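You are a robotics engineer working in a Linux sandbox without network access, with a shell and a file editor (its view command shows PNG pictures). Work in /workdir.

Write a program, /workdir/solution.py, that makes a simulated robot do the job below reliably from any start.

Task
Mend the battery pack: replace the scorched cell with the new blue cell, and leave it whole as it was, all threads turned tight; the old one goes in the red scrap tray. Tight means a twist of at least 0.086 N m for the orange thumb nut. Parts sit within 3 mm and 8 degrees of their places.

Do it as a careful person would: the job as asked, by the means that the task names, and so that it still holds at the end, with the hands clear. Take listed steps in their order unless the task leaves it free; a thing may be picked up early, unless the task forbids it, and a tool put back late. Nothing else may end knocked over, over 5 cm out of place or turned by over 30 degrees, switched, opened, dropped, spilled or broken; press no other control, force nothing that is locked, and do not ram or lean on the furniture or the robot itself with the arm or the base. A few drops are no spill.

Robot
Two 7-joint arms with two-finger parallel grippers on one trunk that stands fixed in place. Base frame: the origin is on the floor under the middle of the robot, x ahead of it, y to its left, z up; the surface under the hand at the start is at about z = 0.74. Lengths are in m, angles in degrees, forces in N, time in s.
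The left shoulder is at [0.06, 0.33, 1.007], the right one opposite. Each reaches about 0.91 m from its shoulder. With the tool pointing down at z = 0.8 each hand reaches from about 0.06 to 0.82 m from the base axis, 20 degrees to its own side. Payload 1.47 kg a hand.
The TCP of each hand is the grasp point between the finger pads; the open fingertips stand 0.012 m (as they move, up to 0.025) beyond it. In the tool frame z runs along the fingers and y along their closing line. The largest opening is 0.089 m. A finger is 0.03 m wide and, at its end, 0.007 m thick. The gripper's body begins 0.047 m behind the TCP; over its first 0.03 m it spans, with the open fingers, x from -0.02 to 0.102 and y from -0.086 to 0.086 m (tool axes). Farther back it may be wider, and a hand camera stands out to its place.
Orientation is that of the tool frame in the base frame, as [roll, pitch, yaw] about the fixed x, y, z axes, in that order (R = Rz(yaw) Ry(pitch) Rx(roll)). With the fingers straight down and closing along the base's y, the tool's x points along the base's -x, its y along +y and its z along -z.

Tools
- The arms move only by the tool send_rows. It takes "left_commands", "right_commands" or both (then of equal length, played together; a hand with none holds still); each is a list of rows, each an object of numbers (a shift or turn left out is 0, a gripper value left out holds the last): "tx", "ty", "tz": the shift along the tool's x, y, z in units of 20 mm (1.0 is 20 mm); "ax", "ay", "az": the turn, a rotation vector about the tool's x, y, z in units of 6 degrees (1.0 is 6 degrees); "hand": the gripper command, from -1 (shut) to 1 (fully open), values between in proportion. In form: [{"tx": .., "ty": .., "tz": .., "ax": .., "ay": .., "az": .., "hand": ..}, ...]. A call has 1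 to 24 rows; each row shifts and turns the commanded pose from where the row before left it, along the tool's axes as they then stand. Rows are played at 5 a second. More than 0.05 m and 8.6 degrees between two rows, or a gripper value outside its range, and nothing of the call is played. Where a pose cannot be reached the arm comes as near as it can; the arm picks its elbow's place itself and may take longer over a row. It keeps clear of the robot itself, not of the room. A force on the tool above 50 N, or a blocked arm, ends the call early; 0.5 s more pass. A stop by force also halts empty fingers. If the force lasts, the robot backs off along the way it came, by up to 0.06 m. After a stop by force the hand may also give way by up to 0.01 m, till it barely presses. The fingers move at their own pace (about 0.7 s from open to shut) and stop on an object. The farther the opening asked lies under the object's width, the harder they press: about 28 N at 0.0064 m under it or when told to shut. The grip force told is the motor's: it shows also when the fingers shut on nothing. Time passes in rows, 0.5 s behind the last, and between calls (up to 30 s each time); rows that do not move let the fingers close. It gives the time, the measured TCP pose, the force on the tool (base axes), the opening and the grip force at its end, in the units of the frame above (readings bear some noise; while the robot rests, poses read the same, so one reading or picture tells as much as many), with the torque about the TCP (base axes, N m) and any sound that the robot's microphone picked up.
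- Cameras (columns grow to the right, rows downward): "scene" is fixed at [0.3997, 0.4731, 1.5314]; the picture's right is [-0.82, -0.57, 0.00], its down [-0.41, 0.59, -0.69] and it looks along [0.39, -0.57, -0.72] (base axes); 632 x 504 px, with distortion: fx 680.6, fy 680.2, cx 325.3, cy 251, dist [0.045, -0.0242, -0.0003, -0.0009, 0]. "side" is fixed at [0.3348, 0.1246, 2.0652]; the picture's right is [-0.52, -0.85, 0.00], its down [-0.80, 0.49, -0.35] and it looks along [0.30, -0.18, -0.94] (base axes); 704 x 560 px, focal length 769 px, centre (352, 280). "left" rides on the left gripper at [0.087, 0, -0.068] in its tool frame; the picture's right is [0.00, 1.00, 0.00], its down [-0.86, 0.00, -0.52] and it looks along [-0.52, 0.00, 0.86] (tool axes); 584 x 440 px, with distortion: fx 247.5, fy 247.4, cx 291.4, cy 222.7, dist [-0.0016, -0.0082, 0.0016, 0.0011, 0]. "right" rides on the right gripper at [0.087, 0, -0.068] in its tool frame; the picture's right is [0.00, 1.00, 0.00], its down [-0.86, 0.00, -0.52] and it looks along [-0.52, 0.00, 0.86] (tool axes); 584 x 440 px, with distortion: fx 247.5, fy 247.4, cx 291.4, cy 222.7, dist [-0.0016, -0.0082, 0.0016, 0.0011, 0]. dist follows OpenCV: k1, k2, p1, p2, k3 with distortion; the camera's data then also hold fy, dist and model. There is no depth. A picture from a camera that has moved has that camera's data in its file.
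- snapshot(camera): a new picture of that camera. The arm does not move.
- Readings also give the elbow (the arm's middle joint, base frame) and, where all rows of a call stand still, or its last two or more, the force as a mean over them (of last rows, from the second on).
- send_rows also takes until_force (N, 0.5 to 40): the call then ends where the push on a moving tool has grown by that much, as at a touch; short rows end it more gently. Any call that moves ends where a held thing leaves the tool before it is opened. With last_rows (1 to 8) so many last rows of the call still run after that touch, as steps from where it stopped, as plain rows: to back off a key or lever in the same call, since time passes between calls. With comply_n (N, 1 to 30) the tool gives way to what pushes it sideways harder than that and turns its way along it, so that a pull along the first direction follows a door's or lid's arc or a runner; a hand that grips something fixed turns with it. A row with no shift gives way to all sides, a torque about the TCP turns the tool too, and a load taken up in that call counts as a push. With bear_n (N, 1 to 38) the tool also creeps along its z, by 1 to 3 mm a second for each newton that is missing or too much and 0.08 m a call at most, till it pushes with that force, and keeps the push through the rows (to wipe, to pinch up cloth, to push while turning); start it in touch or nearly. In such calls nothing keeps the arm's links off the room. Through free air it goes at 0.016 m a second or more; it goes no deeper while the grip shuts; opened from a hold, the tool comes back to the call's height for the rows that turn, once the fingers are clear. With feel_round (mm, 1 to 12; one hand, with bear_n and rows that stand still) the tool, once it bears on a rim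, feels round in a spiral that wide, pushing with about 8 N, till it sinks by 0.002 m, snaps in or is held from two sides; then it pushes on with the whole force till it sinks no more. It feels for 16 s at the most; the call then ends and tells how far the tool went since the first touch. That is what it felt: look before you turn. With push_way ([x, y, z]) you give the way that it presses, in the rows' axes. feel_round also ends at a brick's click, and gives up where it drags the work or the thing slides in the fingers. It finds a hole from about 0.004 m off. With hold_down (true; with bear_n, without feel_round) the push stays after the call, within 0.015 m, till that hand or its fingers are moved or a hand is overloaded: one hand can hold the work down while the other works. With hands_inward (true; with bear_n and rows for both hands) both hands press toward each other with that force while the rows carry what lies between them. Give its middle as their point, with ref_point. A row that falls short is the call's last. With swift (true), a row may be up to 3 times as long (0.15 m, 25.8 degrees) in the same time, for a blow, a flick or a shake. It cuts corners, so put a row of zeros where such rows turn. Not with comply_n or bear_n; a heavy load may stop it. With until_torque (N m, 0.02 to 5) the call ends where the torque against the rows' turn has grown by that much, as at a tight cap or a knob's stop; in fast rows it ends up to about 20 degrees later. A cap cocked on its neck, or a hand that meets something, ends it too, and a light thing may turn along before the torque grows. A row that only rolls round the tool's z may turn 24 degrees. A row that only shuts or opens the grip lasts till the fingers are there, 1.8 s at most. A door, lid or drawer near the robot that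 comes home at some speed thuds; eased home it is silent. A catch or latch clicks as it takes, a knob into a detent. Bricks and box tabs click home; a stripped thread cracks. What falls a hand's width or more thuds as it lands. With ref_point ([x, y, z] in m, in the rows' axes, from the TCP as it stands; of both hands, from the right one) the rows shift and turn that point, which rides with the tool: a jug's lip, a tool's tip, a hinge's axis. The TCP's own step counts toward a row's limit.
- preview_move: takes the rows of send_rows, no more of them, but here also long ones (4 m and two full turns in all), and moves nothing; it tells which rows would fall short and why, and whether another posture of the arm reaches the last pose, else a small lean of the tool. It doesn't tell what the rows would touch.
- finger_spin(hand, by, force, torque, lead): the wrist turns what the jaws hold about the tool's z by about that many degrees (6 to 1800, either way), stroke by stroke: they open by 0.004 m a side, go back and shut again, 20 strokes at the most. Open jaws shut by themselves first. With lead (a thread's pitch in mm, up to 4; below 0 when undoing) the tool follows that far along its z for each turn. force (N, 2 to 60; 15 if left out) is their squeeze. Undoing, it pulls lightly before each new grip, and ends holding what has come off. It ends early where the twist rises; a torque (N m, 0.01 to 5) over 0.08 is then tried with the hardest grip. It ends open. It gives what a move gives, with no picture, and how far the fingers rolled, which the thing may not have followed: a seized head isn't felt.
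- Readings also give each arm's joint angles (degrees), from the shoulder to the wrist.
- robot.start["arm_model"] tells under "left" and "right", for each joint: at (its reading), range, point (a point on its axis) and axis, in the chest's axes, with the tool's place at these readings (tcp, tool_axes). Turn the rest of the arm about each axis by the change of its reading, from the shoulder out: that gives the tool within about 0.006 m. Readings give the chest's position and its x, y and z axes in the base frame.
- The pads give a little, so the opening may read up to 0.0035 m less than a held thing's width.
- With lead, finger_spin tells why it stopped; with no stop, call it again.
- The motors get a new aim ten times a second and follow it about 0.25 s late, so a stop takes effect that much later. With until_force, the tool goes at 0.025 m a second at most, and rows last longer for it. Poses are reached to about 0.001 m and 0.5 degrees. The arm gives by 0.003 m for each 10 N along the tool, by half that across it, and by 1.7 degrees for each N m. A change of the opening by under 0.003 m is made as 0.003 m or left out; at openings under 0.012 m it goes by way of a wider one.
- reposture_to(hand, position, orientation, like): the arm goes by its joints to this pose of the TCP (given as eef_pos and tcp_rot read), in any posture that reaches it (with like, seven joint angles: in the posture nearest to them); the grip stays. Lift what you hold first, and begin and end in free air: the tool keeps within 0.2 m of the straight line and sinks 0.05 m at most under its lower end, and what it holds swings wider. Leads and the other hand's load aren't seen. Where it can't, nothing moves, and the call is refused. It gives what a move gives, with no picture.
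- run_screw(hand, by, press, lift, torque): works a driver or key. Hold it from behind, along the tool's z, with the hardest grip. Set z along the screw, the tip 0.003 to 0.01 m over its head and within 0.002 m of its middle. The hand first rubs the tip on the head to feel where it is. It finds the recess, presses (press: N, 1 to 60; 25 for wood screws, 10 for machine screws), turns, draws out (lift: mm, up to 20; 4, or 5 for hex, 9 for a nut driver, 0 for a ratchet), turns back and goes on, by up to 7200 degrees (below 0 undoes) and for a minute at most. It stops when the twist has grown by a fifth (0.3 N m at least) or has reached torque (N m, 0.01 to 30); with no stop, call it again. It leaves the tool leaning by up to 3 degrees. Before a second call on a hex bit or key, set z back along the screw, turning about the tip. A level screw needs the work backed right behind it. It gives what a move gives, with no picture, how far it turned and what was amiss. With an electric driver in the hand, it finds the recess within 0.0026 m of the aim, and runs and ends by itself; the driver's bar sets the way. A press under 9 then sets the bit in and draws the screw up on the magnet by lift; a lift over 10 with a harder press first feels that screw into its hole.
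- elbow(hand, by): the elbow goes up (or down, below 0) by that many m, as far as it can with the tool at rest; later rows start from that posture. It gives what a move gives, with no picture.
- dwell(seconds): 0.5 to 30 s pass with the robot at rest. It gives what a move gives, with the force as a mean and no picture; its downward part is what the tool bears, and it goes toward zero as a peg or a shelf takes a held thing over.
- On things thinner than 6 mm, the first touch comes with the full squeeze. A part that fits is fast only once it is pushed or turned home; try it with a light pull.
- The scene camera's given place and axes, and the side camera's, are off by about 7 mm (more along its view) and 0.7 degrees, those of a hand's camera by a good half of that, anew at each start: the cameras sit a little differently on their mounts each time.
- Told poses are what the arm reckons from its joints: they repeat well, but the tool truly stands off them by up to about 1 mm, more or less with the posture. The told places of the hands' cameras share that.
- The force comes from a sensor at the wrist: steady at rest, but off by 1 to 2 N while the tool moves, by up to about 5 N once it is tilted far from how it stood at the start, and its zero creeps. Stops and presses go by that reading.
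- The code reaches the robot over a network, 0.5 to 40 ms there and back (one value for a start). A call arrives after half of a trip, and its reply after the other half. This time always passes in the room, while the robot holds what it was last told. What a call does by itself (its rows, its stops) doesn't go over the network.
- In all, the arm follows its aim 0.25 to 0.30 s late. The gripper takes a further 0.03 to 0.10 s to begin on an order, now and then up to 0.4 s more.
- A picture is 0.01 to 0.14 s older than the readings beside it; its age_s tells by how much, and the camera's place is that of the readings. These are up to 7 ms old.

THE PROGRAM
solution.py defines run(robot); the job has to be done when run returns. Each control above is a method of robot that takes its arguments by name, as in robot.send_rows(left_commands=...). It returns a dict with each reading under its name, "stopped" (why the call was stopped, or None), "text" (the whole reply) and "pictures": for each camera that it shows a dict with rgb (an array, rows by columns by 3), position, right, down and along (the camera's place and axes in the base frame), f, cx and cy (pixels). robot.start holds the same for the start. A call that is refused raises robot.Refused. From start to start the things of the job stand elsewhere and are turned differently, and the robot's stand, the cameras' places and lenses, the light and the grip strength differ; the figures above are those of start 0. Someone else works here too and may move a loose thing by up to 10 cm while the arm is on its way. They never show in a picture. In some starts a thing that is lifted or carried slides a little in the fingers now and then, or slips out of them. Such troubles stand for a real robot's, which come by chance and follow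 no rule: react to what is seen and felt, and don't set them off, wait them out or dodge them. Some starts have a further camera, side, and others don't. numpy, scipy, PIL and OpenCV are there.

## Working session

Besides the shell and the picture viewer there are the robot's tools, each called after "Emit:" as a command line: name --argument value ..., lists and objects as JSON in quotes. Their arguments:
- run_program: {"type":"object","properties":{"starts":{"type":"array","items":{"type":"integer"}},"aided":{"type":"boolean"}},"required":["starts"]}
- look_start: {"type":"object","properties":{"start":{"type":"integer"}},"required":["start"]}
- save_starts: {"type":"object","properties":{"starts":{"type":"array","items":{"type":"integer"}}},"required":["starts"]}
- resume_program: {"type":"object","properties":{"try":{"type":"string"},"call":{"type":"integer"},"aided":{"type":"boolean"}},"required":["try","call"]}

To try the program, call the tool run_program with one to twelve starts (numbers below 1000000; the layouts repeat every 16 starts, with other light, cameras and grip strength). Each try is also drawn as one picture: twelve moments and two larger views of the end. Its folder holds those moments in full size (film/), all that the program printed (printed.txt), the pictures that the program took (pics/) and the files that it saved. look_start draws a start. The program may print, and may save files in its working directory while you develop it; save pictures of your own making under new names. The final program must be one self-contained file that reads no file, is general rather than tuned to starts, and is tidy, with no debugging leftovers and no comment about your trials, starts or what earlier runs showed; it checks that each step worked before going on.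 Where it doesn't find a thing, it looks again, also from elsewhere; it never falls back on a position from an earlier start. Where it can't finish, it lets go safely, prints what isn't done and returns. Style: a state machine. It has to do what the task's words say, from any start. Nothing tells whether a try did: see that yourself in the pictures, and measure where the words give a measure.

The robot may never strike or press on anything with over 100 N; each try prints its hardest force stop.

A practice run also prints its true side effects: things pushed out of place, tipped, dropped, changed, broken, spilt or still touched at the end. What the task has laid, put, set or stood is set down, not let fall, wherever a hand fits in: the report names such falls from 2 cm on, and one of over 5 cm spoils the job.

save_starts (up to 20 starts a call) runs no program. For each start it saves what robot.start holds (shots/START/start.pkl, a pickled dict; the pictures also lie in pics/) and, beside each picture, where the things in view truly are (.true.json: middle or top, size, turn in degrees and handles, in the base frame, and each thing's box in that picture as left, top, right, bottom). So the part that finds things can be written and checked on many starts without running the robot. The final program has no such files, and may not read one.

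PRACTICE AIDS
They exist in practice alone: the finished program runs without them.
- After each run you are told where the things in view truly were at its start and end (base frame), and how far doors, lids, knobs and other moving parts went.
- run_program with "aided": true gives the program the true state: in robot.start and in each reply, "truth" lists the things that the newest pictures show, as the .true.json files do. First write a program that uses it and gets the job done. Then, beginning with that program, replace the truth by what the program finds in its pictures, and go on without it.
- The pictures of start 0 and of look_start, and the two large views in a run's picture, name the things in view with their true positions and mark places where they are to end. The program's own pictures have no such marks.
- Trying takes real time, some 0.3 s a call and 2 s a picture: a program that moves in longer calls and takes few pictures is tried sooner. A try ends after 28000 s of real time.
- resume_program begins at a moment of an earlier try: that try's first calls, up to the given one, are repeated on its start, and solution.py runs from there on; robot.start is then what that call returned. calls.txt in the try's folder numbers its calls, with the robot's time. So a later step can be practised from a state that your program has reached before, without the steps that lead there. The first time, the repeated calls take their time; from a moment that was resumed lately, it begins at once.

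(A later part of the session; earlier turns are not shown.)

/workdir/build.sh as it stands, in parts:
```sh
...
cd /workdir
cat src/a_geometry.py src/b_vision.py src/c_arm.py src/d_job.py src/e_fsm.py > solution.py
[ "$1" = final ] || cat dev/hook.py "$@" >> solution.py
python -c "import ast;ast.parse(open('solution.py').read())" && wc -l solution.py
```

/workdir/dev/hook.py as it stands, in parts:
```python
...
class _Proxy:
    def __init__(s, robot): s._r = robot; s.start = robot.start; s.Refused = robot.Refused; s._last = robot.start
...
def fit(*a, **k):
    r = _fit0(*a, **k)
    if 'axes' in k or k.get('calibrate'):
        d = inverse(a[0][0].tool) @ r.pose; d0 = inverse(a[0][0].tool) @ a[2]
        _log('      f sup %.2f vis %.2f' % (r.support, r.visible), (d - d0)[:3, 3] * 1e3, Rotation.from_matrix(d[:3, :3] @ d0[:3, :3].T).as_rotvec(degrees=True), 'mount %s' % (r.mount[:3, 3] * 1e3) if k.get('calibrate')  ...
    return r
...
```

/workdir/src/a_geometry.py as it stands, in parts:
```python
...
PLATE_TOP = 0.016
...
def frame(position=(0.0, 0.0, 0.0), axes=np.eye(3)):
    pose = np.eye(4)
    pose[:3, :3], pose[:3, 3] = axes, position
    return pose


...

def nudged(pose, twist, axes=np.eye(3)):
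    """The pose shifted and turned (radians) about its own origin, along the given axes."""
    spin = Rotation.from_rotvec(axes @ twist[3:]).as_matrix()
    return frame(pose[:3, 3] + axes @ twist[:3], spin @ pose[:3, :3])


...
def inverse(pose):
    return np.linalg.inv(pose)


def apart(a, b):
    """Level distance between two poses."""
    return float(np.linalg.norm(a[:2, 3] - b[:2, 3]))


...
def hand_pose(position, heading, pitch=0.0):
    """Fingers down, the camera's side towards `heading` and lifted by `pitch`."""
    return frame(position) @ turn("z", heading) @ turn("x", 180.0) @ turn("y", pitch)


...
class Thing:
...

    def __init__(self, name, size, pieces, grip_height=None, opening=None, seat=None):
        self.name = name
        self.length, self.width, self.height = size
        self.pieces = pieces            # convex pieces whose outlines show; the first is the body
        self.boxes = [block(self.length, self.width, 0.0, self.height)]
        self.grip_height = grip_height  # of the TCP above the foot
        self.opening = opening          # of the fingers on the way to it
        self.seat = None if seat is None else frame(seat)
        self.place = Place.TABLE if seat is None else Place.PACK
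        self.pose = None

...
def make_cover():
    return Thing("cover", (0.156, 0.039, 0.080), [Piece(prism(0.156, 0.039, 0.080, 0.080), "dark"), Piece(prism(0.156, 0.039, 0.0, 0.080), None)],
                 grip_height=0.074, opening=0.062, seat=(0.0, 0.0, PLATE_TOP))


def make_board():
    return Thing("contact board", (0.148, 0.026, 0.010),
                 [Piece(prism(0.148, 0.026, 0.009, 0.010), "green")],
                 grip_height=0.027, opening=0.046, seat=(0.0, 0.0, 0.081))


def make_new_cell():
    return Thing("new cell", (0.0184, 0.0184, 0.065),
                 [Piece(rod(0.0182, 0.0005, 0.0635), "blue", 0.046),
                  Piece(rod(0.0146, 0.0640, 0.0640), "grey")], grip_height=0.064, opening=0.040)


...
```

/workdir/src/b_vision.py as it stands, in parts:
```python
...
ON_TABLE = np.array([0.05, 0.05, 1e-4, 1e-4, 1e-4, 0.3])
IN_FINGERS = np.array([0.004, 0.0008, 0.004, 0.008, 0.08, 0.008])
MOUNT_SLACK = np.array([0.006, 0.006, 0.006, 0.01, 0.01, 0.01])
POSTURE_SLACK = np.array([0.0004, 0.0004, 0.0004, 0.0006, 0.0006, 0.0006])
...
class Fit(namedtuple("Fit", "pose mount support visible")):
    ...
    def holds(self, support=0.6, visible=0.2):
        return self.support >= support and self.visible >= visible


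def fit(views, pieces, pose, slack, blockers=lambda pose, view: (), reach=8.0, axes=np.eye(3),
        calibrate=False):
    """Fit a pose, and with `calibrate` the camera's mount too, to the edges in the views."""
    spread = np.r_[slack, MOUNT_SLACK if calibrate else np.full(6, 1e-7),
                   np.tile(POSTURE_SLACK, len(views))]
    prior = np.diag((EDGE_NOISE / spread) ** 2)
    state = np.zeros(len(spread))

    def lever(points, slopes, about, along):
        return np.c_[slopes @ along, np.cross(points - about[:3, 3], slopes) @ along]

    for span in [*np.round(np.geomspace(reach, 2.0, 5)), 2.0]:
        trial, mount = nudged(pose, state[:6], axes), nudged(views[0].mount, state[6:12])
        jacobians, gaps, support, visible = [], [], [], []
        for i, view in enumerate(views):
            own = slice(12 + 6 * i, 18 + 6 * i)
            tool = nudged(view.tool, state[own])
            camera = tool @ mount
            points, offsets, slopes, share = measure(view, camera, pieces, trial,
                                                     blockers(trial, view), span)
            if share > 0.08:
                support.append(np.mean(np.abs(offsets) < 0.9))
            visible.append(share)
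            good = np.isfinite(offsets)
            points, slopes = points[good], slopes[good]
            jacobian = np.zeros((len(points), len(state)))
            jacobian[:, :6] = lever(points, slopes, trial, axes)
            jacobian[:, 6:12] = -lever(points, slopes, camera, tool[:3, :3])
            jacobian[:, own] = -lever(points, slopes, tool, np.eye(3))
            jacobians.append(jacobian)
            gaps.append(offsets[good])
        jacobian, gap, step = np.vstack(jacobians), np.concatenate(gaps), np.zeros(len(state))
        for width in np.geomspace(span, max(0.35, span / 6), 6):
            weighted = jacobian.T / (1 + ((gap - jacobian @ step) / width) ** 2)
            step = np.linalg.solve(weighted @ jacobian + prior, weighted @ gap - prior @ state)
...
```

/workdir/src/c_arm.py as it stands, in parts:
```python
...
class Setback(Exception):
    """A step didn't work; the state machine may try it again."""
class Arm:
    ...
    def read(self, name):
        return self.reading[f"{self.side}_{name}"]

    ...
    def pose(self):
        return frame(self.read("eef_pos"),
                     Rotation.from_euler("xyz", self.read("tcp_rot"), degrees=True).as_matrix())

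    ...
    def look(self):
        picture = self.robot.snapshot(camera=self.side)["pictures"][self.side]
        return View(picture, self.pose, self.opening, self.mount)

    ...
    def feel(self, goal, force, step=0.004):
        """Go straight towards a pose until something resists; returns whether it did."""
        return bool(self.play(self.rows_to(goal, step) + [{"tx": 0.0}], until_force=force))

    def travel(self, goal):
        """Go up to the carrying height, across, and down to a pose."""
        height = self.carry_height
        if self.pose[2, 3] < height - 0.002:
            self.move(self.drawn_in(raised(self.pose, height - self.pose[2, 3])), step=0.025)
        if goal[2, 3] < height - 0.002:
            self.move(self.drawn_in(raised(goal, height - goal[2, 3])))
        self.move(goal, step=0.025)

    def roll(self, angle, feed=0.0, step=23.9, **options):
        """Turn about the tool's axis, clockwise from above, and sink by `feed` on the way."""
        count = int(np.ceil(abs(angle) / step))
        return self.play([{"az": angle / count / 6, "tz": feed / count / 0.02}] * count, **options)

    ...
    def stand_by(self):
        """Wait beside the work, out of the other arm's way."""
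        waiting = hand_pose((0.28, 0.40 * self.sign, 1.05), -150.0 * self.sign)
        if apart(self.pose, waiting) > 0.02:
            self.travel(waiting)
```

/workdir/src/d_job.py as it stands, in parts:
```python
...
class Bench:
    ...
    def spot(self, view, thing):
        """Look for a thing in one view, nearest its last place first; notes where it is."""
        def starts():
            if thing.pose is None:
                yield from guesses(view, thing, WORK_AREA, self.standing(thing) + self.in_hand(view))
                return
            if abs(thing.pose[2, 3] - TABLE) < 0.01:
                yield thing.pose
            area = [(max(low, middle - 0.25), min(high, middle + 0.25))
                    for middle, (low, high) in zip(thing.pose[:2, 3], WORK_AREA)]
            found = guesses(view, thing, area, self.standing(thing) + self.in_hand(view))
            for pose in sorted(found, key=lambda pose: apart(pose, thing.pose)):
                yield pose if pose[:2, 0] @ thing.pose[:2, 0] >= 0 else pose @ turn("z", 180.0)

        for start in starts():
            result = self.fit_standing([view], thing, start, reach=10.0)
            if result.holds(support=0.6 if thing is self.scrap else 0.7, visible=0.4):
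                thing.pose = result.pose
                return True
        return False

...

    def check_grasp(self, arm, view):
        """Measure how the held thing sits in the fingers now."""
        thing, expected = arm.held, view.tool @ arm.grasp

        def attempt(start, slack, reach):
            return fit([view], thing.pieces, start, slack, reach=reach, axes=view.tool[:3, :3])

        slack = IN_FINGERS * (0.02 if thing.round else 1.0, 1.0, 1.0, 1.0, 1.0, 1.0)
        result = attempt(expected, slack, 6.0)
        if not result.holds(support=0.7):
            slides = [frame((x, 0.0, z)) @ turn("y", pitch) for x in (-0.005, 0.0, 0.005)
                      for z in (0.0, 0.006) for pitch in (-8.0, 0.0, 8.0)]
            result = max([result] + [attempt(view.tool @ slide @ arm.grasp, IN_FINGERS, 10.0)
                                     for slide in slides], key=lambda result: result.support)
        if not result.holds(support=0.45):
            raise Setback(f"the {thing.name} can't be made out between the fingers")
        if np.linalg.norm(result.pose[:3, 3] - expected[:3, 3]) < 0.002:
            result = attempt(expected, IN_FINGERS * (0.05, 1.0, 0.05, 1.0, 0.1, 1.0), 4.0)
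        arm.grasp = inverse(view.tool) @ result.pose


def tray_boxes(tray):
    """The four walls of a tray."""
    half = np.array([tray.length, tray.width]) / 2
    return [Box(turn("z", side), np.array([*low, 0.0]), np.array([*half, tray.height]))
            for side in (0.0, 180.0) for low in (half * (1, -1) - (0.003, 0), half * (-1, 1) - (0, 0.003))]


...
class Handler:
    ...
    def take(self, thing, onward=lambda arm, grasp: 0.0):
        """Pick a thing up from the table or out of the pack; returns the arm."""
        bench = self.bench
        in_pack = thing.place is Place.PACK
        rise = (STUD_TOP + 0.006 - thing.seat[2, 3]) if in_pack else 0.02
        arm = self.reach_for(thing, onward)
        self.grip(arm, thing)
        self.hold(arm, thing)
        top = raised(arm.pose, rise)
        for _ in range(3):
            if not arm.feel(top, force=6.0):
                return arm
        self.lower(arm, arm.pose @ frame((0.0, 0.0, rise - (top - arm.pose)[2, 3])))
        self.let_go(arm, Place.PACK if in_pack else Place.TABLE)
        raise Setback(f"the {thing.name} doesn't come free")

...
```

```bash
cd /workdir && python - <<'E'
def sub(p,a,b,n=1):
    s=open(p).read(); assert s.count(a)>=1,(p,a); open(p,'w').write(s.replace(a,b))
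g='src/a_geometry.py'; v='src/b_vision.py'; a='src/c_arm.py'; j='src/d_job.py'; f='src/e_fsm.py'
sub(g,'''def nudged(pose, twist, axes=np.eye(3)):
    """The pose shifted and turned (radians) about its own origin, along the given axes."""
    spin = Rotation.from_rotvec(axes @ twist[3:]).as_matrix()
    return frame(pose[:3, 3] + axes @ twist[:3], spin @ pose[:3, :3])
''','''def nudged(pose, twist, pivot=None):
    """The pose shifted and turned (radians) in a pivot's frame, or else about its own origin."""
    pivot = frame(pose[:3, 3]) if pivot is None else pivot
    return pivot @ frame(twist[:3], Rotation.from_rotvec(twist[3:]).as_matrix()) @ inverse(pivot) @ pose
''')
sub(v,'''reach=8.0, axes=np.eye(3),
        calibrate=False):''','''reach=8.0, pivot=None,
        calibrate=False):''')
sub(v,'''    state = np.zeros(len(spread))
''','''    state = np.zeros(len(spread))
    pivot = frame(pose[:3, 3]) if pivot is None else pivot
''')
sub(v,"nudged(pose, state[:6], axes)","nudged(pose, state[:6], pivot)")
sub(v,"lever(points, slopes, trial, axes)","lever(points, slopes, pivot @ frame(state[:3]), pivot[:3, :3])")
sub(v,"IN_FINGERS = np.array([0.004, 0.0008, 0.004, 0.008, 0.08, 0.008])\n","")
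sub(g,'''    def __init__(self, name, size, pieces, grip_height=None, opening=None, seat=None):''','''    def __init__(self, name, size, pieces, grip_height=None, opening=None, seat=None, play=(0.0, 0.0)):''')
sub(g,'''        self.seat = None if''','''        self.play = play                # how far it may shift along and pitch (radians) in the fingers
        self.seat = None if''')
sub(g,"seat=(0.0, 0.0, PLATE_TOP))","seat=(0.0, 0.0, PLATE_TOP), play=(0.002, 0.08))")
sub(g,"seat=(0.0, 0.0, 0.081))","seat=(0.0, 0.0, 0.081), play=(0.002, 0.08))")
sub(g,"grip_height=0.064, opening=0.040)","grip_height=0.064, opening=0.040, play=(0.0, 0.03))")
s=open(j).read()
old=s[s.index("    def check_grasp"):s.index("def tray_boxes")]
sub(j,old,'''    def check_grasp(self, arm, view):
        """Measure how the held thing sits in the fingers now; it may have slid down or pitched."""
        thing, (shift, pitch) = arm.held, arm.held.play
        pads = view.tool @ frame((0.0, 0.0, 0.012))
        slack = np.array([shift, 0.0005, 0.004, 0.005, pitch, 0.005]) + 2e-5

        def attempt(slide, lean):
            start = nudged(view.tool @ arm.grasp, np.array([0.0, 0.0, slide, 0.0, lean, 0.0]), pads)
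            return fit([view], thing.pieces, start, slack, reach=7.0, pivot=pads)

        result = attempt(0.0, 0.0)
        if not result.holds(support=0.75):
            tries = [attempt(slide, lean) for slide in np.arange(-0.004, min(thing.height, 0.03), 0.004)
                     for lean in {-2 * pitch, 0.0, 2 * pitch}]
            result = max([result, *tries], key=lambda result: result.support)
        if not result.holds(support=0.45):
            raise Setback(f"the {thing.name} can't be made out between the fingers")
        arm.grasp = inverse(view.tool) @ result.pose


''')
sub(j,"visible=0.4)","visible=0.25 if thing is self.holder else 0.4)")
sub(j,'''            if not arm.feel(top, force=6.0):
                return arm
''','''            if not arm.feel(top, force=6.0):
                if in_pack:
                    bench.check_grasp(arm, arm.look())
                return arm
''')
sub(a,'''        if goal[2, 3] < height - 0.002:
''','''        if abs(self.read("joint angles")[4]) > 20.0 and apart(self.pose, goal) > 0.05:
            self.lift_elbow()
        if goal[2, 3] < height - 0.002:
''')
sub(a,'''    def roll(self''','''    def lift_elbow(self):
        """The elbow drifts outwards as the wrist turns, which takes the shoulder to its limit."""
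        self.reading = self.robot.elbow(hand=self.side, by=0.3)
        self.aim = self.pose

    def roll(self''')
sub(a,"hand_pose((0.28, 0.40 * self.sign, 1.05)","hand_pose((0.36, 0.44 * self.sign, 1.06)")
sub('dev/hook.py',"'axes' in k","'pivot' in k")
E
./build.sh
```

```text
1379 solution.py
```

Emit:
run_program --starts '[7,3,6,9,11,13]' --aided true

```text
start 7: the program ran to its end; ended at 504 s after 314 calls; force stops 0; side effects: none; picture: runs/020_start7/film.png
truly, at the start (base frame, m): cell holder middle [0.516, -0.059, 0.795], turned -91.0 degrees; blue cell middle [0.568, 0.15, 0.776], turned 28.0 degrees; pack cover middle [0.516, -0.059, 0.796], turned -91.0 degrees; orange thumb nut middle [0.517, 0.008, 0.846], turned -91.0 degrees; orange thumb nut middle [0.515, -0.126, 0.846], turned -91.0 degrees; red scrap tray top [0.62, -0.245, 0.744], turned -113.0 degrees; pack parts tray middle [0.609, 0.222, 0.748], turned -90.0 degrees; red scrap tray middle [0.62, -0.245, 0.752], turned -113.0 degrees
truly, at the end (base frame, m): cell holder middle [0.516, -0.059, 0.795], turned -90.0 degrees; blue cell middle [0.516, -0.013, 0.788], turned -90.0 degrees; blue cell middle [0.516, -0.036, 0.788], turned -90.0 degrees; blue cell middle [0.516, -0.059, 0.788], turned -90.0 degrees; blue cell middle [0.516, -0.082, 0.788], turned -122.0 degrees; blue cell middle [0.517, -0.104, 0.788], turned -90.0 degrees; contact board middle [0.363, 0.007, 0.745], turned -26.0 degrees; pack cover middle [0.367, -0.257, 0.78], turned -25.0 degrees; orange thumb nut middle [0.369, 0.048, 0.75], turned 153.0 degrees; orange thumb nut middle [0.367, -0.16, 0.75], turned 27.0 degrees; scorched cell middle [0.62, -0.245, 0.776], turned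 -31.0 degrees; red scrap tray top [0.62, -0.245, 0.744], turned -113.0 degrees; orange workshop t-shirt middle [0.609, -0.538, 0.776], its own corners (two of the hem, then the upper outer ends) [[0.614, -0.458, 0.742], [0.632, -0.534, 0.741], [0.511, -0.555, 0.741], [0.682, -0.478, 0.743]], the middle of its top edge [0.557, -0.629, 0.742], 17% lying open
Setback while refitting the contact board: no hand can get at the contact board.
Setback while refitting the contact board: no hand can get at the contact board.
Setback while refitting the contact board: no hand can get at the contact board.
Setback while refitting the contact board: no hand can get at the contact board.
Setback while refitting the contact board: no hand can get at the contact board.
Setback while refitting the contact board: no hand can get at the contact board.
Not done: refitting the contact board; refitting the cover; putting the thumb nuts back on; tightening the thumb nuts; checking the mended pack.
calls [314, 50]

start 3: the program ran to its end; ended at 1217 s after 702 calls; force stops 0; side effects: none; picture: runs/020_start3/film.png
truly, at the start (base frame, m): cell holder middle [0.617, -0.107, 0.795], turned -85.0 degrees; blue cell middle [0.567, 0.094, 0.776], turned -36.0 degrees; pack cover middle [0.617, -0.107, 0.796], turned -85.0 degrees; orange thumb nut middle [0.611, -0.04, 0.846], turned -85.0 degrees; orange thumb nut middle [0.623, -0.173, 0.846], turned -85.0 degrees; red scrap tray top [0.629, -0.283, 0.744], turned -101.0 degrees; pack parts tray middle [0.602, 0.152, 0.748], turned -94.0 degrees; red scrap tray middle [0.629, -0.283, 0.752], turned -101.0 degrees
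truly, at the end (base frame, m): cell holder middle [0.616, -0.106, 0.795], turned -84.0 degrees; blue cell middle [0.612, -0.06, 0.788], turned -84.0 degrees; blue cell middle [0.614, -0.083, 0.788], turned -84.0 degrees; blue cell middle [0.617, -0.106, 0.788], turned -84.0 degrees; blue cell middle [0.619, -0.128, 0.788], turned -26.0 degrees; blue cell middle [0.621, -0.152, 0.788], turned -84.0 degrees; contact board middle [0.616, -0.107, 0.826], turned -84.0 degrees; pack cover middle [0.696, -0.108, 0.803], turned -175.0 degrees; orange thumb nut middle [0.464, -0.209, 0.75], turned 39.0 degrees; orange thumb nut middle [0.496, -0.143, 0.75], turned 36.0 degrees; scorched cell middle [0.629, -0.281, 0.776], turned -19.0 degrees; red scrap tray top [0.629, -0.283, 0.744], turned -101.0 degrees; yellow plug middle [0.426, 0.584, 0.746], turned -90.0 degrees; yellow patch lead middle [0.32, 0.608, 0.742]; yellow plug middle [0.426, 0.632, 0.746], turned -90.0 degrees; orange workshop t-shirt middle [0.609, -0.588, 0.776], its own corners (two of the hem, then the upper outer ends) [[0.614, -0.508, 0.742], [0.632, -0.584, 0.741], [0.511, -0.605, 0.741], [0.682, -0.528, 0.743]], the middle of its top edge [0.557, -0.679, 0.742], 17% lying open
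Setback while refitting the cover: the cover doesn't go onto its seat.
Setback while refitting the cover: the cover doesn't go onto its seat.
Setback while refitting the cover: the cover slipped out of the fingers.
Setback while refitting the cover: the cover can't be found.
Setback while refitting the cover: the cover can't be found.
Setback while refitting the cover: the cover can't be found.
Not done: refitting the cover; putting the thumb nuts back on; tightening the thumb nuts; checking the mended pack.
calls [702, 177]

start 6: the program ran to its end; ended at 1543 s after 871 calls; force stops 0; side effects: none; picture: runs/020_start6/film.png
truly, at the start (base frame, m): cell holder middle [0.571, -0.032, 0.795], turned -128.0 degrees; blue cell middle [0.675, 0.17, 0.776], turned 161.0 degrees; pack cover middle [0.571, -0.032, 0.796], turned -128.0 degrees; orange thumb nut middle [0.612, 0.021, 0.846], turned -128.0 degrees; orange thumb nut middle [0.529, -0.084, 0.846], turned -128.0 degrees; red scrap tray top [0.677, -0.228, 0.744], turned -111.0 degrees; pack parts tray middle [0.648, 0.209, 0.748], turned -97.0 degrees; red scrap tray middle [0.677, -0.228, 0.752], turned -111.0 degrees
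truly, at the end (base frame, m): cell holder middle [0.572, -0.031, 0.795], turned -129.0 degrees; blue cell middle [0.6, 0.005, 0.788], turned -129.0 degrees; blue cell middle [0.586, -0.013, 0.788], turned -129.0 degrees; blue cell middle [0.572, -0.031, 0.788], turned -129.0 degrees; blue cell middle [0.558, -0.049, 0.788], turned 174.0 degrees; blue cell middle [0.543, -0.067, 0.788], turned -129.0 degrees; contact board middle [0.571, -0.031, 0.826], turned -128.0 degrees; pack cover middle [0.525, 0.09, 0.77], turned 50.0 degrees; orange thumb nut middle [0.418, 0.065, 0.75], turned 110.0 degrees; orange thumb nut middle [0.415, -0.128, 0.75], turned -19.0 degrees; scorched cell middle [0.677, -0.227, 0.776], turned -37.0 degrees; red scrap tray top [0.677, -0.228, 0.744], turned -111.0 degrees; yellow patch lead middle [0.37, 0.658, 0.742]; yellow plug middle [0.476, 0.634, 0.746], turned -90.0 degrees; yellow plug middle [0.476, 0.682, 0.746], turned -90.0 degrees; orange workshop t-shirt middle [0.659, -0.538, 0.776], its own corners (two of the hem, then the upper outer ends) [[0.664, -0.458, 0.742], [0.682, -0.534, 0.741], [0.561, -0.555, 0.741], [0.732, -0.478, 0.743]], the middle of its top edge [0.607, -0.629, 0.742], 17% lying open
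Setback while refitting the cover: the cover doesn't go onto its seat.
Setback while refitting the cover: the cover doesn't go onto its seat.
Setback while refitting the cover: the cover doesn't go onto its seat.
Setback while refitting the cover: the cover doesn't go onto its seat.
Setback while refitting the cover: the cover doesn't go onto its seat.
Setback while refitting the cover: the cover slipped out of the fingers.
Not done: refitting the cover; putting the thumb nuts back on; tightening the thumb nuts; checking the mended pack.
calls [871, 252]

start 9: the program ran to its end; ended at 1402 s after 799 calls; force stops 0; side effects: none; picture: runs/020_start9/film.png
truly, at the start (base frame, m): cell holder middle [0.581, -0.067, 0.795], turned -100.0 degrees; blue cell middle [0.622, 0.064, 0.776], turned -71.0 degrees; pack cover middle [0.581, -0.067, 0.796], turned -100.0 degrees; orange thumb nut middle [0.592, -0.001, 0.846], turned -100.0 degrees; orange thumb nut middle [0.569, -0.133, 0.846], turned -100.0 degrees; red scrap tray top [0.694, -0.251, 0.744], turned -85.0 degrees; pack parts tray middle [0.654, 0.16, 0.748], turned -90.0 degrees; red scrap tray middle [0.694, -0.251, 0.752], turned -85.0 degrees
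truly, at the end (base frame, m): cell holder middle [0.579, -0.067, 0.795], turned -101.0 degrees; blue cell middle [0.579, -0.067, 0.788], turned -101.0 degrees; blue cell middle [0.575, -0.09, 0.788], turned 141.0 degrees; blue cell middle [0.571, -0.113, 0.788], turned -101.0 degrees; contact board middle [0.579, -0.067, 0.826], turned -101.0 degrees; pack cover middle [0.352, -0.08, 0.78], turned -90.0 degrees; orange thumb nut middle [0.434, -0.16, 0.75], turned 21.0 degrees; orange thumb nut middle [0.399, -0.223, 0.75], turned 9.0 degrees; scorched cell middle [0.693, -0.25, 0.776], turned -41.0 degrees; red scrap tray top [0.694, -0.251, 0.744], turned -85.0 degrees; orange workshop t-shirt middle [0.659, -0.588, 0.776], its own corners (two of the hem, then the upper outer ends) [[0.664, -0.508, 0.742], [0.682, -0.584, 0.741], [0.561, -0.605, 0.741], [0.732, -0.528, 0.743]], the middle of its top edge [0.607, -0.679, 0.742], 17% lying open
Setback while refitting the cover: the cover doesn't go onto its seat.
Setback while refitting the cover: the cover doesn't go onto its seat.
Setback while refitting the cover: the cover doesn't go onto its seat.
Setback while refitting the cover: the cover doesn't go onto its seat.
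Setback while refitting the cover: something is in the way of the cover.
Setback while refitting the cover: the cover doesn't go onto its seat.
Not done: refitting the cover; putting the thumb nuts back on; tightening the thumb nuts; checking the mended pack.
calls [799, 222]

start 11: the program ran to its end; ended at 1559 s after 880 calls; force stops 0; side effects: none; picture: runs/020_start11/film.png
truly, at the start (base frame, m): cell holder middle [0.642, 0.032, 0.795], turned -82.0 degrees; blue cell middle [0.678, 0.343, 0.776], turned -102.0 degrees; pack cover middle [0.642, 0.032, 0.796], turned -82.0 degrees; orange thumb nut middle [0.632, 0.098, 0.846], turned -82.0 degrees; orange thumb nut middle [0.652, -0.035, 0.846], turned -82.0 degrees; red scrap tray top [0.736, -0.142, 0.744], turned -97.0 degrees; red scrap tray middle [0.736, -0.142, 0.752], turned -97.0 degrees
truly, at the end (base frame, m): cell holder middle [0.642, 0.031, 0.795], turned -81.0 degrees; blue cell middle [0.635, 0.076, 0.788], turned -81.0 degrees; blue cell middle [0.639, 0.054, 0.788], turned -81.0 degrees; blue cell middle [0.643, 0.031, 0.788], turned -81.0 degrees; blue cell middle [0.647, 0.009, 0.788], turned -80.0 degrees; blue cell middle [0.65, -0.014, 0.788], turned -81.0 degrees; contact board middle [0.643, 0.031, 0.826], turned -81.0 degrees; pack cover middle [0.464, 0.207, 0.78], turned -155.0 degrees; orange thumb nut middle [0.497, 0.128, 0.75], turned 162.0 degrees; orange thumb nut middle [0.496, -0.063, 0.75], turned 34.0 degrees; scorched cell middle [0.715, -0.17, 0.776], turned -30.0 degrees; red scrap tray top [0.736, -0.142, 0.744], turned -97.0 degrees; orange workshop t-shirt middle [0.709, -0.439, 0.776], its own corners (two of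 the hem, then the upper outer ends) [[0.713, -0.358, 0.742], [0.732, -0.434, 0.741], [0.611, -0.455, 0.741], [0.782, -0.378, 0.743]], the middle of its top edge [0.657, -0.529, 0.742], 17% lying open
Setback while calibrating the hand cameras: the right hand didn't get where it was sent.
Setback while refitting the cover: the cover doesn't go onto its seat.
Setback while refitting the cover: the cover doesn't go onto its seat.
Setback while refitting the cover: the cover doesn't go onto its seat.
Setback while refitting the cover: the cover doesn't go onto its seat.
Setback while refitting the cover: the cover doesn't go onto its seat.
Setback while refitting the cover: the cover doesn't go onto its seat.
Not done: refitting the cover; putting the thumb nuts back on; tightening the thumb nuts; checking the mended pack.
calls [880, 255]

start 13: the program ran to its end; ended at 195 s after 125 calls; force stops 0; side effects: bp nut0 is still touched; picture: runs/020_start13/film.png
truly, at the start (base frame, m): cell holder middle [0.543, 0.06, 0.795], turned -116.0 degrees; blue cell middle [0.499, 0.368, 0.776], turned 131.0 degrees; pack cover middle [0.543, 0.06, 0.796], turned -116.0 degrees; orange thumb nut middle [0.572, 0.12, 0.846], turned -116.0 degrees; orange thumb nut middle [0.514, -0.001, 0.846], turned -116.0 degrees; red scrap tray top [0.631, -0.138, 0.744], turned -73.0 degrees; red scrap tray middle [0.631, -0.138, 0.752], turned -73.0 degrees; battery pack leaflet middle [0.828, -0.046, 0.873], turned -91.0 degrees
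truly, at the end (base frame, m): cell holder middle [0.544, 0.061, 0.795], turned -115.0 degrees; blue cell middle [0.499, 0.368, 0.776], turned 131.0 degrees; pack cover middle [0.544, 0.061, 0.796], turned -115.0 degrees; orange thumb nut middle [0.401, 0.161, 0.884], turned 134.0 degrees; orange thumb nut middle [0.516, 0.0, 0.846], turned -115.0 degrees; red scrap tray top [0.631, -0.138, 0.744], turned -73.0 degrees; pack parts tray middle [0.605, 0.324, 0.748], turned -86.0 degrees; orange workshop t-shirt middle [0.609, -0.439, 0.776], its own corners (two of the hem, then the upper outer ends) [[0.613, -0.358, 0.742], [0.632, -0.434, 0.741], [0.511, -0.455, 0.741], [0.682, -0.378, 0.743]], the middle of its top edge [0.557, -0.529, 0.742], 17% lying open; red scrap tray middle [0.631, -0.138, 0.752], turned -73.0 degrees
Setback while calibrating the hand cameras: the right hand didn't get where it was sent.
Setback while taking the thumb nuts off: the thumb nut can't be made out between the fingers.
Setback while taking the thumb nuts off: the thumb nut can't be made out between the fingers.
Setback while taking the thumb nuts off: the thumb nut can't be made out between the fingers.
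Setback while taking the thumb nuts off: the thumb nut can't be made out between the fingers.
Setback while taking the thumb nuts off: the thumb nut can't be made out between the fingers.
Setback while taking the thumb nuts off: the thumb nut can't be made out between the fingers.
While letting go: the thumb nut can't be made out between the fingers.
Not done: taking the thumb nuts off; lifting the cover off; lifting the contact board off; finding the scorched cell; putting the scorched cell in the scrap tray; fitting the new cell; refitting the contact board; refitting the cover; putting the thumb nuts back on; tightening the thumb nuts; checking the mended pack.
calls [125, 27]
```

```bash
cd /workdir && cat > dev/lg.sh <<'E'
#!/bin/bash
# lg.sh run from-pattern nlines
awk -v p="$2" '$0~p{f=1} f' /workdir/runs/$1*/log.txt | grep -v "${4:-^      f}" | head -${3:-40} | sed -E 's#(fit_board|fit_cell|fit_cover|fit_nut|undo_nut|scrap_cell|lift_cover|lift_board|tighten_nut)/##; s/ +/ /g; s/stopped in row ([0-9]+) \([a-z ]*\): /STOP\1 /' | cut -c1-${W:-220}
E
chmod +x dev/lg.sh; dev/lg.sh 020_start11 fit_cover 36; echo; dev/lg.sh 020_start11 fit_board 40;  echo; grep -B3 -m1 SETBACK runs/020_start11/log.txt | cut -c1-250; grep -B3 -m1 SETBACK runs/020_start13/log.txt | cut -c1-250; grep -A12 -m1 HELD runs/020_start13/log.txt | cut -c1-200
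```

```text
#324 t511 l install/take/reach_for/fingers n1 [0.6435, 0.0312, 0.8965] [179.8, -0.5, -80.9] F[0.2, 0.1, 0.1] Mz0.01 w0.0619 g0.0 stops so far: 1 q=19,41,11,70,-7,69,-49
#325 t512 l install/take/reach_for/close_in/travel/move n2 [0.6436, 0.0314, 0.9001] [179.8, -0.5, -80.9] err [0.1 0.2 0.1] F[0.3, -0.2, 0.3] Mz0.01 w0.0619 g0.1 stops so far: 1 q=19,41,11,69,-7,69,-49
#326 t515 l install/take/reach_for/close_in/travel/move n12 [0.4644, 0.2087, 0.8994] [-179.9, -0.3, -85.1] err [ 0.09 0.25 -0.6 ] F[0.6, 0.1, 0.4] Mz0.01 w0.0619 g0.1 stops so far: 1 q=5,-4,10,133,1,50,-69
#327 SNAP 51 install/take/reach_for/close_in/look
 fit cover 1 sup 0.98 vis 0.93 [463.6 208.7 740. ] yaw -155.2 TRUE-ERR [-0.41 0.7 -0.03] yaw 0.8 tilt 0
#328 t517 l install/take/reach_for/close_in/travel/move n10 [0.4635, 0.2087, 0.8994] [179.8, 0.0, -155.5] err [-0.09 0. -0.6 ] F[0.4, -0.1, 0.1] Mz0.01 w0.0619 g0.1 stops so far: 1 q=8,-4,8,133,0,50,-139
#329 t518 l install/take/reach_for/close_in/travel/move n3 [0.4638, 0.2089, 0.8595] [-179.9, -0.1, -154.9] err [ 0.21 0.2 -0.47] F[0.4, -0.1, 0.6] Mz0.02 w0.0619 g0.1 stops so far: 1 q=8,0,8,136,0,43,-138
#330 SNAP 52 install/take/reach_for/close_in/look
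 fit cover 2 sup 0.94 vis 1.00 [464.1 208.5 740. ] yaw -155.3 TRUE-ERR [ 0.11 0.52 -0.05] yaw 0.7 tilt 0
#331 t520 l install/take/reach_for/move n2 [0.464, 0.2088, 0.8523] [-179.9, -0.1, -155.4] err [-0.11 0.27 0.35] F[0.3, 0.0, 0.5] Mz0.02 w0.0619 g0.0 stops so far: 1 q=8,1,8,136,0,42,-138
#332 t522 l install/take/reach_for/feel n11 [0.4639, 0.2087, 0.8135] [180.0, 0.3, -155.4] err [-0.21 0.17 -0.45] F[0.3, 0.0, 0.6] Mz0.01 w0.0619 g0.1 {'until_force': 4.0} stops so far: 1 q=8,5,8,138,-1,35,-137
#333 t524 l install/take/grip/fingers n1 [0.4639, 0.2088, 0.8136] [180.0, 0.3, -155.4] F[0.2, 0.2, 0.6] Mz0.02 w0.0389 g27.5 stops so far: 1 q=8,5,8,138,-1,35,-137
#334 t526 l install/take/feel n7 [0.4639, 0.2085, 0.8341] [180.0, 0.3, -155.4] err [ 0. -0.3 0.5] F[0.4, 0.0, -0.4] Mz0.02 w0.0389 g27.8 {'until_force': 6.0} stops so far: 1 q=8,3,8,137,-1,39,-137
#335 t527 l install/close_in/travel/move n6 [0.464, 0.208, 0.9485] [180.0, 0.3, -155.4] err [ 0.1 -0.5 0.44] F[0.4, -0.4, -0.7] Mz0.01 w0.0389 g27.8 stops so far: 1 q=8,-8,8,128,1,58,-139
#336 t530 l install/close_in/travel/move n11 [0.5692, 0.0187, 0.9459] [179.8, 0.0, -80.5] err [ 0.51 -0.5 -2.16] F[0.3, 0.0, -0.7] Mz0.01 w0.0389 g28.3 stops so far: 1 q=22,26,11,86,-5,68,-46
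#337 SNAP 53 install/close_in/look
 HELD cover true-believed (tool axes) [0.55 0.19 0.25] tilt 0 yaw 0.5
 fit cell holder 1 sup 1.00 vis 0.21 [642.8 31.6 740. ] yaw -80.4 TRUE-ERR [0.78 0.63 0.5 ] yaw 0.6 tilt 0
#338 t531 l install/close_in/search/travel/move n2 [0.5689, 0.019, 0.9492] [179.8, 0.0, -80.6] err [-0.3 0.3 1.14] F[0.6, -0.5, -0.6] Mz0.0 w0.0389 g27.9 stops so far: 1 q=22,25,11,85,-5,69,-46
#339 t534 l install/close_in/search/travel/move n11 [0.643, 0.0319, 0.9992] [179.6, -0.2, -159.8] err [ 0.33 0.34 -0.8 ] F[0.2, -0.1, -0.6] Mz0.01 w0.0389 g27.4 stops so far: 1 q=16,43,21,51,-14,87,-126
#340 SNAP 54 install/close_in/search/look
 HELD cover true-believed (tool axes) [ 0.68 0.21 -0.44] tilt 1 yaw 0.2
 fit cell holder 1 sup 0.00 vis 0.00 [642.7 31.6 740. ] yaw -80.5 TRUE-ERR [0.67 0.56 0.5 ] yaw 0.5 tilt 0
 fit cell holder 1 sup 0.00 vis 0.71 [626.7 279.6 740. ] yaw -90.0 TRUE-ERR [-15.33 248.56 0.5 ] yaw -9.0 tilt 0
#341 t538 l install/close_in/search/travel/move n13 [0.6435, 0.0321, 1.0] [-179.6, -0.2, -70.2] err [0.83 0.54 0. ] F[0.3, -0.1, -1.0] Mz0.01 w0.0389 g27.6 stops so far: 1 q=22,40,8,54,-5,85,-40
#342 SNAP 55 install/close_in/search/look
 HELD cover true-believed (tool axes) [0.98 0.14 0.36] tilt 1 yaw -0.2
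 fit cell holder 1 sup 1.00 vis 0.18 [643.2 31.6 740. ] yaw -80.6 TRUE-ERR [1.16 0.62 0.5 ] yaw 0.4 tilt 0
#343 t543 l install/close_in/search/travel/move n23 [0.6429, 0.0318, 0.9998] [180.0, 0.0, 100.3] err [ 0.23 0.24 -0.2 ] F[0.2, -0.2, -0.7] Mz0.01 w0.0389 g28.0 stops so far: 1 q=36,42,-17,52,11,86,122
#344 SNAP 56 install/close_in/search/look
 HELD cover true-believed (tool axes) [0.08 0.13 0.15] tilt 0 yaw 0.3
 fit cell holder 1 sup 1.00 vis 0.19 [642.8 31. 740. ] yaw -80.8 TRUE-ERR [0.79 0. 0.5 ] yaw 0.2 tilt 0
 fit cell holder 1 sup 0.01 vis 0.64 [889.5 31.5 740. ] yaw -89.9 TRUE-ERR [247.46 0.55 0.5 ] yaw -8.9 tilt 0
#345 t549 l install/close_in/search/travel/move n24 [0.4662, 0.1406, 1.0283] [180.0, 0.0, -89.0] err [ 66.2 -39.4 -11.7] F[0.4, -0.4, -1.0] Mz0.02 w0.0389 g27.8 stops so far: 1 q=26,-5,-1,113,0,72,-63
#346 t551 l install/close_in/search/travel/move n10 [0.4002, 0.1804, 1.0391] [-179.9, -0.1, -160.3] F[0.1, -0.1, -1.0] Mz0.01 w0.0389 g28.0 stops so far: 1 q=36,-21,-10,125,-3,75,-133
#347 SNAP 57 install/close_in/search/look

#303 t482 l install/take/reach_for/fingers n1 [0.6419, 0.0315, 0.9201] [179.9, 0.1, -155.0] F[0.7, -0.1, 0.2] Mz0.01 w0.0464 g0.0 stops so far: 1 q=2,47,42,66,-30,77,-113
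#304 t483 l install/take/reach_for/close_in/travel/lift_elbow n0 [0.6425, 0.0312, 0.9194] [179.9, 0.0, -155.0] F[0.5, -0.8, 0.1] Mz0.0 w0.0464 g0.1 {'hand': 'left', 'by': 0.3} stops so far: 1 q=12,42,23,67,-16,73,-119
#305 t486 l install/take/reach_for/close_in/travel/move n10 [0.4801, 0.0158, 0.9005] [180.0, 0.0, -85.1] err [0.23 0.09 0.5 ] F[0.5, 0.0, 0.2] Mz0.02 w0.0464 g0.0 stops so far: 1 q=19,14,18,110,-5,55,-44
#306 SNAP 47 install/take/reach_for/close_in/look
 fit contact board 1 sup 0.89 vis 1.00 [480.5 15.5 740. ] yaw -155.0 TRUE-ERR [ 0.5 -0.51 -0. ] yaw 0.0 tilt 0
#307 t488 l install/take/reach_for/close_in/travel/move n10 [0.4811, 0.0153, 0.9001] [-179.9, 0.1, -154.9] err [ 0.6 -0.19 0.1 ] F[0.5, 0.2, 0.3] Mz0.01 w0.0464 g0.1 stops so far: 1 q=12,15,26,110,-8,55,-112
#308 t490 l install/take/reach_for/close_in/travel/move n6 [0.4792, 0.0156, 0.7906] [179.9, -0.1, -154.9] err [-1.3 0.11 0.6 ] F[0.5, -0.1, 0.0] Mz0.01 w0.0464 g0.0 stops so far: 1 q=14,26,23,115,-15,41,-107
#309 SNAP 48 install/take/reach_for/close_in/look
 fit contact board 2 sup 0.89 vis 1.00 [480.3 15.6 740. ] yaw -155.0 TRUE-ERR [ 0.26 -0.44 0.01] yaw 0.0 tilt 0
#310 t491 l install/take/reach_for/move n2 [0.481, 0.0157, 0.7818] [179.9, -0.1, -154.9] err [ 0.74 0.14 -0.21] F[0.4, 0.0, 0.4] Mz0.02 w0.0464 g0.0 stops so far: 1 q=14,28,22,114,-16,40,-106
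#311 t493 l install/take/reach_for/feel n5 [0.4802, 0.0155, 0.767] [179.9, -0.1, -154.9] err [-0.06 -0.06 -0.01] F[0.2, -0.1, 0.3] Mz0.02 w0.0464 g0.1 {'until_force': 4.0} stops so far: 1 q=15,29,22,115,-17,38,-105
#312 t494 l install/take/grip/fingers n1 [0.4803, 0.0155, 0.767] [179.9, 0.0, -154.9] F[0.5, 0.0, 0.1] Mz0.02 w0.026 g27.9 stops so far: 1 q=15,29,22,115,-17,38,-105
#313 t496 l install/take/feel n7 [0.4801, 0.0151, 0.787] [179.9, -0.1, -154.9] err [-0.2 -0.4 0. ] F[0.3, -0.1, -0.6] Mz0.01 w0.026 g27.7 {'until_force': 6.0} stops so far: 1 q=16,27,21,115,-15,40,-107
#314 t498 l install/close_in/travel/move n6 [0.4799, 0.0155, 0.9012] [-180.0, 0.1, -154.9] err [-0.2 0.4 0.18] F[0.4, -0.5, -0.3] Mz0.01 w0.026 g27.8 stops so far: 1 q=13,15,25,110,-8,55,-112
#315 t500 l install/close_in/travel/move n11 [0.5688, 0.0188, 0.9199] [-180.0, -0.2, -80.4] err [ 0.1 0.08 -0.1 ] F[0.5, 0.0, -0.1] Mz0.02 w0.026 g27.7 stops so far: 1 q=20,27,13,89,-6,64,-44
#316 SNAP 49 install/close_in/look
 HELD contact board true-believed (tool axes) [-0.25 -0.24 -0.09] tilt 0 yaw 0.6
 fit cell holder 1 sup 1.00 vis 0.55 [642.7 31.9 740. ] yaw -80.5 TRUE-ERR [0.65 0.91 0.5 ] yaw 0.5 tilt 0
 grasp contact board change [-0.02 -0.02 0.1 ] [-0.11 -0.54 -0.23] now [-0.01 -0.02 27.1 ] TRUE-ERR [-0.16 -0.31 -0.2 ] yaw 0.8 tilt 0
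#317 t502 l install/close_in/travel/move n4 [0.6426, 0.0325, 0.9019] [-179.8, -0.5, -80.9] err [0.01 0.34 0.11] F[0.2, 0.0, -0.3] Mz0.02 w0.026 g28.2 stops so far: 1 q=19,40,11,70,-7,69,-49
#318 t503 l install/close_in/travel/move n2 [0.6426, 0.0321, 0.8834] [-179.9, -0.5, -80.9] err [ 0.01 -0.06 -0.69] F[0.4, -0.1, -0.3] Mz0.01 w0.026 g28.0 stops so far: 1 q=19,41,11,72,-7,66,-49
#319 SNAP 50 install/close_in/look
 HELD contact board true-believed (tool axes) [-0.22 0.66 -0.7 ] tilt 1 yaw 0.3
 fit cell holder 2 sup 1.00 vis 0.77 [642.7 31.6 740. ] yaw -80.5 TRUE-ERR [0.67 0.56 0.5 ] yaw 0.5 tilt 0
 grasp contact board change [-0.15 -0.06 0.41] [ 0.08 -0.28 0.07] now [-0.16 -0.08 27.5 ] TRUE-ERR [ 0.73 0.01 -1.1 ] yaw 0.3 tilt 1
#320 t504 l install/move n2 [0.6425, 0.0322, 0.8847] [179.7, -0.7, -80.4] err [-0.08 0.41 0.2 ] F[0.6, -0.3, -0.2] Mz0.01 w0.026 g28.2 stops so far: 1 q=19,41,11,71,-7,67,-49
#321 t507 l install/lower/feel n15 [0.6435, 0.0313, 0.848] [179.8, -0.5, -80.8] err [ 0.92 -0.49 2.5 ] F[0.5, 0.1, 0.1] Mz0.01 w0.026 g28.1 {'until_force': 3.0} stops so far: 1 STOP15 the force on the tool changed by as 
#322 t508 l let_go/fingers n1 [0.6435, 0.0313, 0.848] [179.8, -0.5, -80.8] F[0.6, 0.1, 0.3] Mz0.01 w0.046 g0.0 stops so far: 1 q=19,43,11,74,-8,62,-49
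#323 t510 l let_go/move n6 [0.6435, 0.0312, 0.8965] [179.8, -0.5, -80.9] err [ 0. -0.1 0.5] F[0.4, -0.3, 0.3] Mz0.01 w0.046 g0.1 stops so far: 1 q=19,41,11,70,-7,69,-49
#324 t511 l install/take/reach_for/fingers n1 [0.6435, 0.0312, 0.8965] [179.8, -0.5, -80.9] F[0.2, 0.1, 0.1] Mz0.01 w0.0619 g0.0 stops so far: 1 q=19,41,11,70,-7,69,-49
#325 t512 l install/take/reach_for/close_in/travel/move n2 [0.6436, 0.0314, 0.9001] [179.8, -0.5, -80.9] err [0.1 0.2 0.1] F[0.3, -0.2, 0.3] Mz0.01 w0.0619 g0.1 stops so far: 1 q=19,41,11,69,-7,69,-49
#326 t515 l install/take/reach_for/close_in/travel/move n12 [0.4644, 0.2087, 0.8994] [-179.9, -0.3, -85.1] err [ 0.09 0.25 -0.6 ] F[0.6, 0.1, 0.4] Mz0.01 w0.0619 g0.1 stops so far: 1 q=5,-4,10,133,1,50,-69
#327 SNAP 51 install/take/reach_for/close_in/look
 fit cover 1 sup 0.98 vis 0.93 [463.6 208.7 740. ] yaw -155.2 TRUE-ERR [-0.41 0.7 -0.03] yaw 0.8 tilt 0
#328 t517 l install/take/reach_for/close_in/travel/move n10 [0.4635, 0.2087, 0.8994] [179.8, 0.0, -155.5] err [-0.09 0. -0.6 ] F[0.4, -0.1, 0.1] Mz0.01 w0.0619 g0.1 stops so far: 1 q=8,-4,8,133,0,50,-139
#329 t518 l install/take/reach_for/close_in/travel/move n3 [0.4638, 0.2089, 0.8595] [-179.9, -0.1, -154.9] err [ 0.21 0.2 -0.47] F[0.4, -0.1, 0.6] Mz0.02 w0.0619 g0.1 stops so far: 1 q=8,0,8,136,0,43,-138
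#330 SNAP 52 install/take/reach_for/close_in/look
 fit cover 2 sup 0.94 vis 1.00 [464.1 208.5 740. ] yaw -155.3 TRUE-ERR [ 0.11 0.52 -0.05] yaw 0.7 tilt 0
#331 t520 l install/take/reach_for/move n2 [0.464, 0.2088, 0.8523] [-179.9, -0.1, -155.4] err [-0.11 0.27 0.35] F[0.3, 0.0, 0.5] Mz0.02 w0.0619 g0.0 stops so far: 1 q=8,1,8,136,0,42,-138
#332 t522 l install/take/reach_for/feel n11 [0.4639, 0.2087, 0.8135] [180.0, 0.3, -155.4] err [-0.21 0.17 -0.45] F[0.3, 0.0, 0.6] Mz0.01 w0.0619 g0.1 {'until_force': 4.0} stops so far: 1 q=8,5,8,138,-1,35,-137

#26 t36 r calibrate/calibrate/use/stand_by/travel/lift_elbow n0 [0.6223, 0.0245, 0.9304] [180.0, 0.0, -133.8]  F[0.4, -0.2, 0.5] Mz-0.01 w0.0888 g0.1 {'hand': 'right', 'by': 0.3}  q=48,45,-28,60,20,77,156
#27 t41 r calibrate/calibrate/use/stand_by/travel/move n24 [0.4464, -0.2837, 1.0168] [179.8, -0.1, 55.3] err [ 86.4 156.3 -43.2] F[0.2, 0.1, 0.6] Mz-0.01 w0.0888 g0.1   q=37,-19,-26,126,-9,71,-40
#28 t44 r calibrate/calibrate/use/stand_by/travel/move n13 [0.3833, -0.3941, 1.0481] [-180.0, 0.2, 122.9]  F[0.1, 0.5, 0.3] Mz-0.01 w0.0888 g0.0  the right forearm leant on something, up to 20 N stops so far: 1 stopped in row 10 (right hand): the arm
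!!!! SETBACK the right hand didn't get where it was sent
#25 t35 r calibrate/calibrate/use/stand_by/travel/lift_elbow n0 [0.5249, 0.0517, 0.9299] [-179.8, 0.1, -133.9]  F[-0.1, 0.1, 0.2] Mz0.0 w0.0889 g0.1 {'hand': 'right', 'by': 0.3}  q=58,29,-24,86,12,67,165
#26 t40 r calibrate/calibrate/use/stand_by/travel/move n24 [0.4151, -0.2768, 1.016] [-179.5, -0.1, 55.7] err [ 55.1 163.2 -44. ] F[0.0, 0.5, -0.2] Mz0.0 w0.0889 g0.2   q=48,-28,-33,130,-15,74,-33
#27 t43 r calibrate/calibrate/use/stand_by/travel/move n13 [0.3943, -0.343, 1.0332] [-179.8, 0.0, 93.8]  F[0.0, 0.0, 0.1] Mz0.0 w0.0889 g0.1  the right forearm leant on something, up to 26 N stops so far: 1 stopped in row 7 (right hand): the arm was 
!!!! SETBACK the right hand didn't get where it was sent
   HELD thumb nut true-believed (tool axes) [-1.5  0.4 -0.4] tilt 0 yaw 0.0
      f sup 0.37 vis 0.47 [-0.    0.02 -1.3 ] [-0.01 -0.   -0.  ] 
      f sup 0.37 vis 0.46 [-0.    0.03  2.62] [-0.01 -0.   -0.  ] 
      f sup 0.37 vis 0.47 [-0.    0.02 -1.3 ] [-0.01 -0.   -0.  ] 
      f sup 0.37 vis 0.47 [-0.    0.03 -5.25] [-0.01 -0.   -0.  ] 
      f sup 0.03 vis 0.49 [-0.    0.   -0.82] [-0. -0.  0.] 
      f sup 0.03 vis 0.49 [ 0.   -0.    0.54] [ 0.  0. -0.] 
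      f sup 0.06 vis 0.49 [-0.    0.06 -3.47] [-0.01 -0.   -0.  ] 
!!!! SETBACK the thumb nut can't be made out between the fingers
#114 t190 l empty_hands/park/travel/move n2 [0.3998, 0.16, 0.9046] [-179.9, 0.0, -150.0] err [-0.2 -0.   0.6] F[0.1, -0.2, -0.2] Mz0.0 w0.0171 g28.0  stops so far: 1 q=49,-13,-22,141,-6,51,-118
#115 SNAP 21 empty_hands/park/look
   HELD thumb nut true-believed (tool axes) [-1.54  0.3  -0.4 ] tilt 0 yaw 0.0
      f sup 0.37 vis 0.46 [-0.    0.02 -1.32] [-0. -0.  0.] 
```

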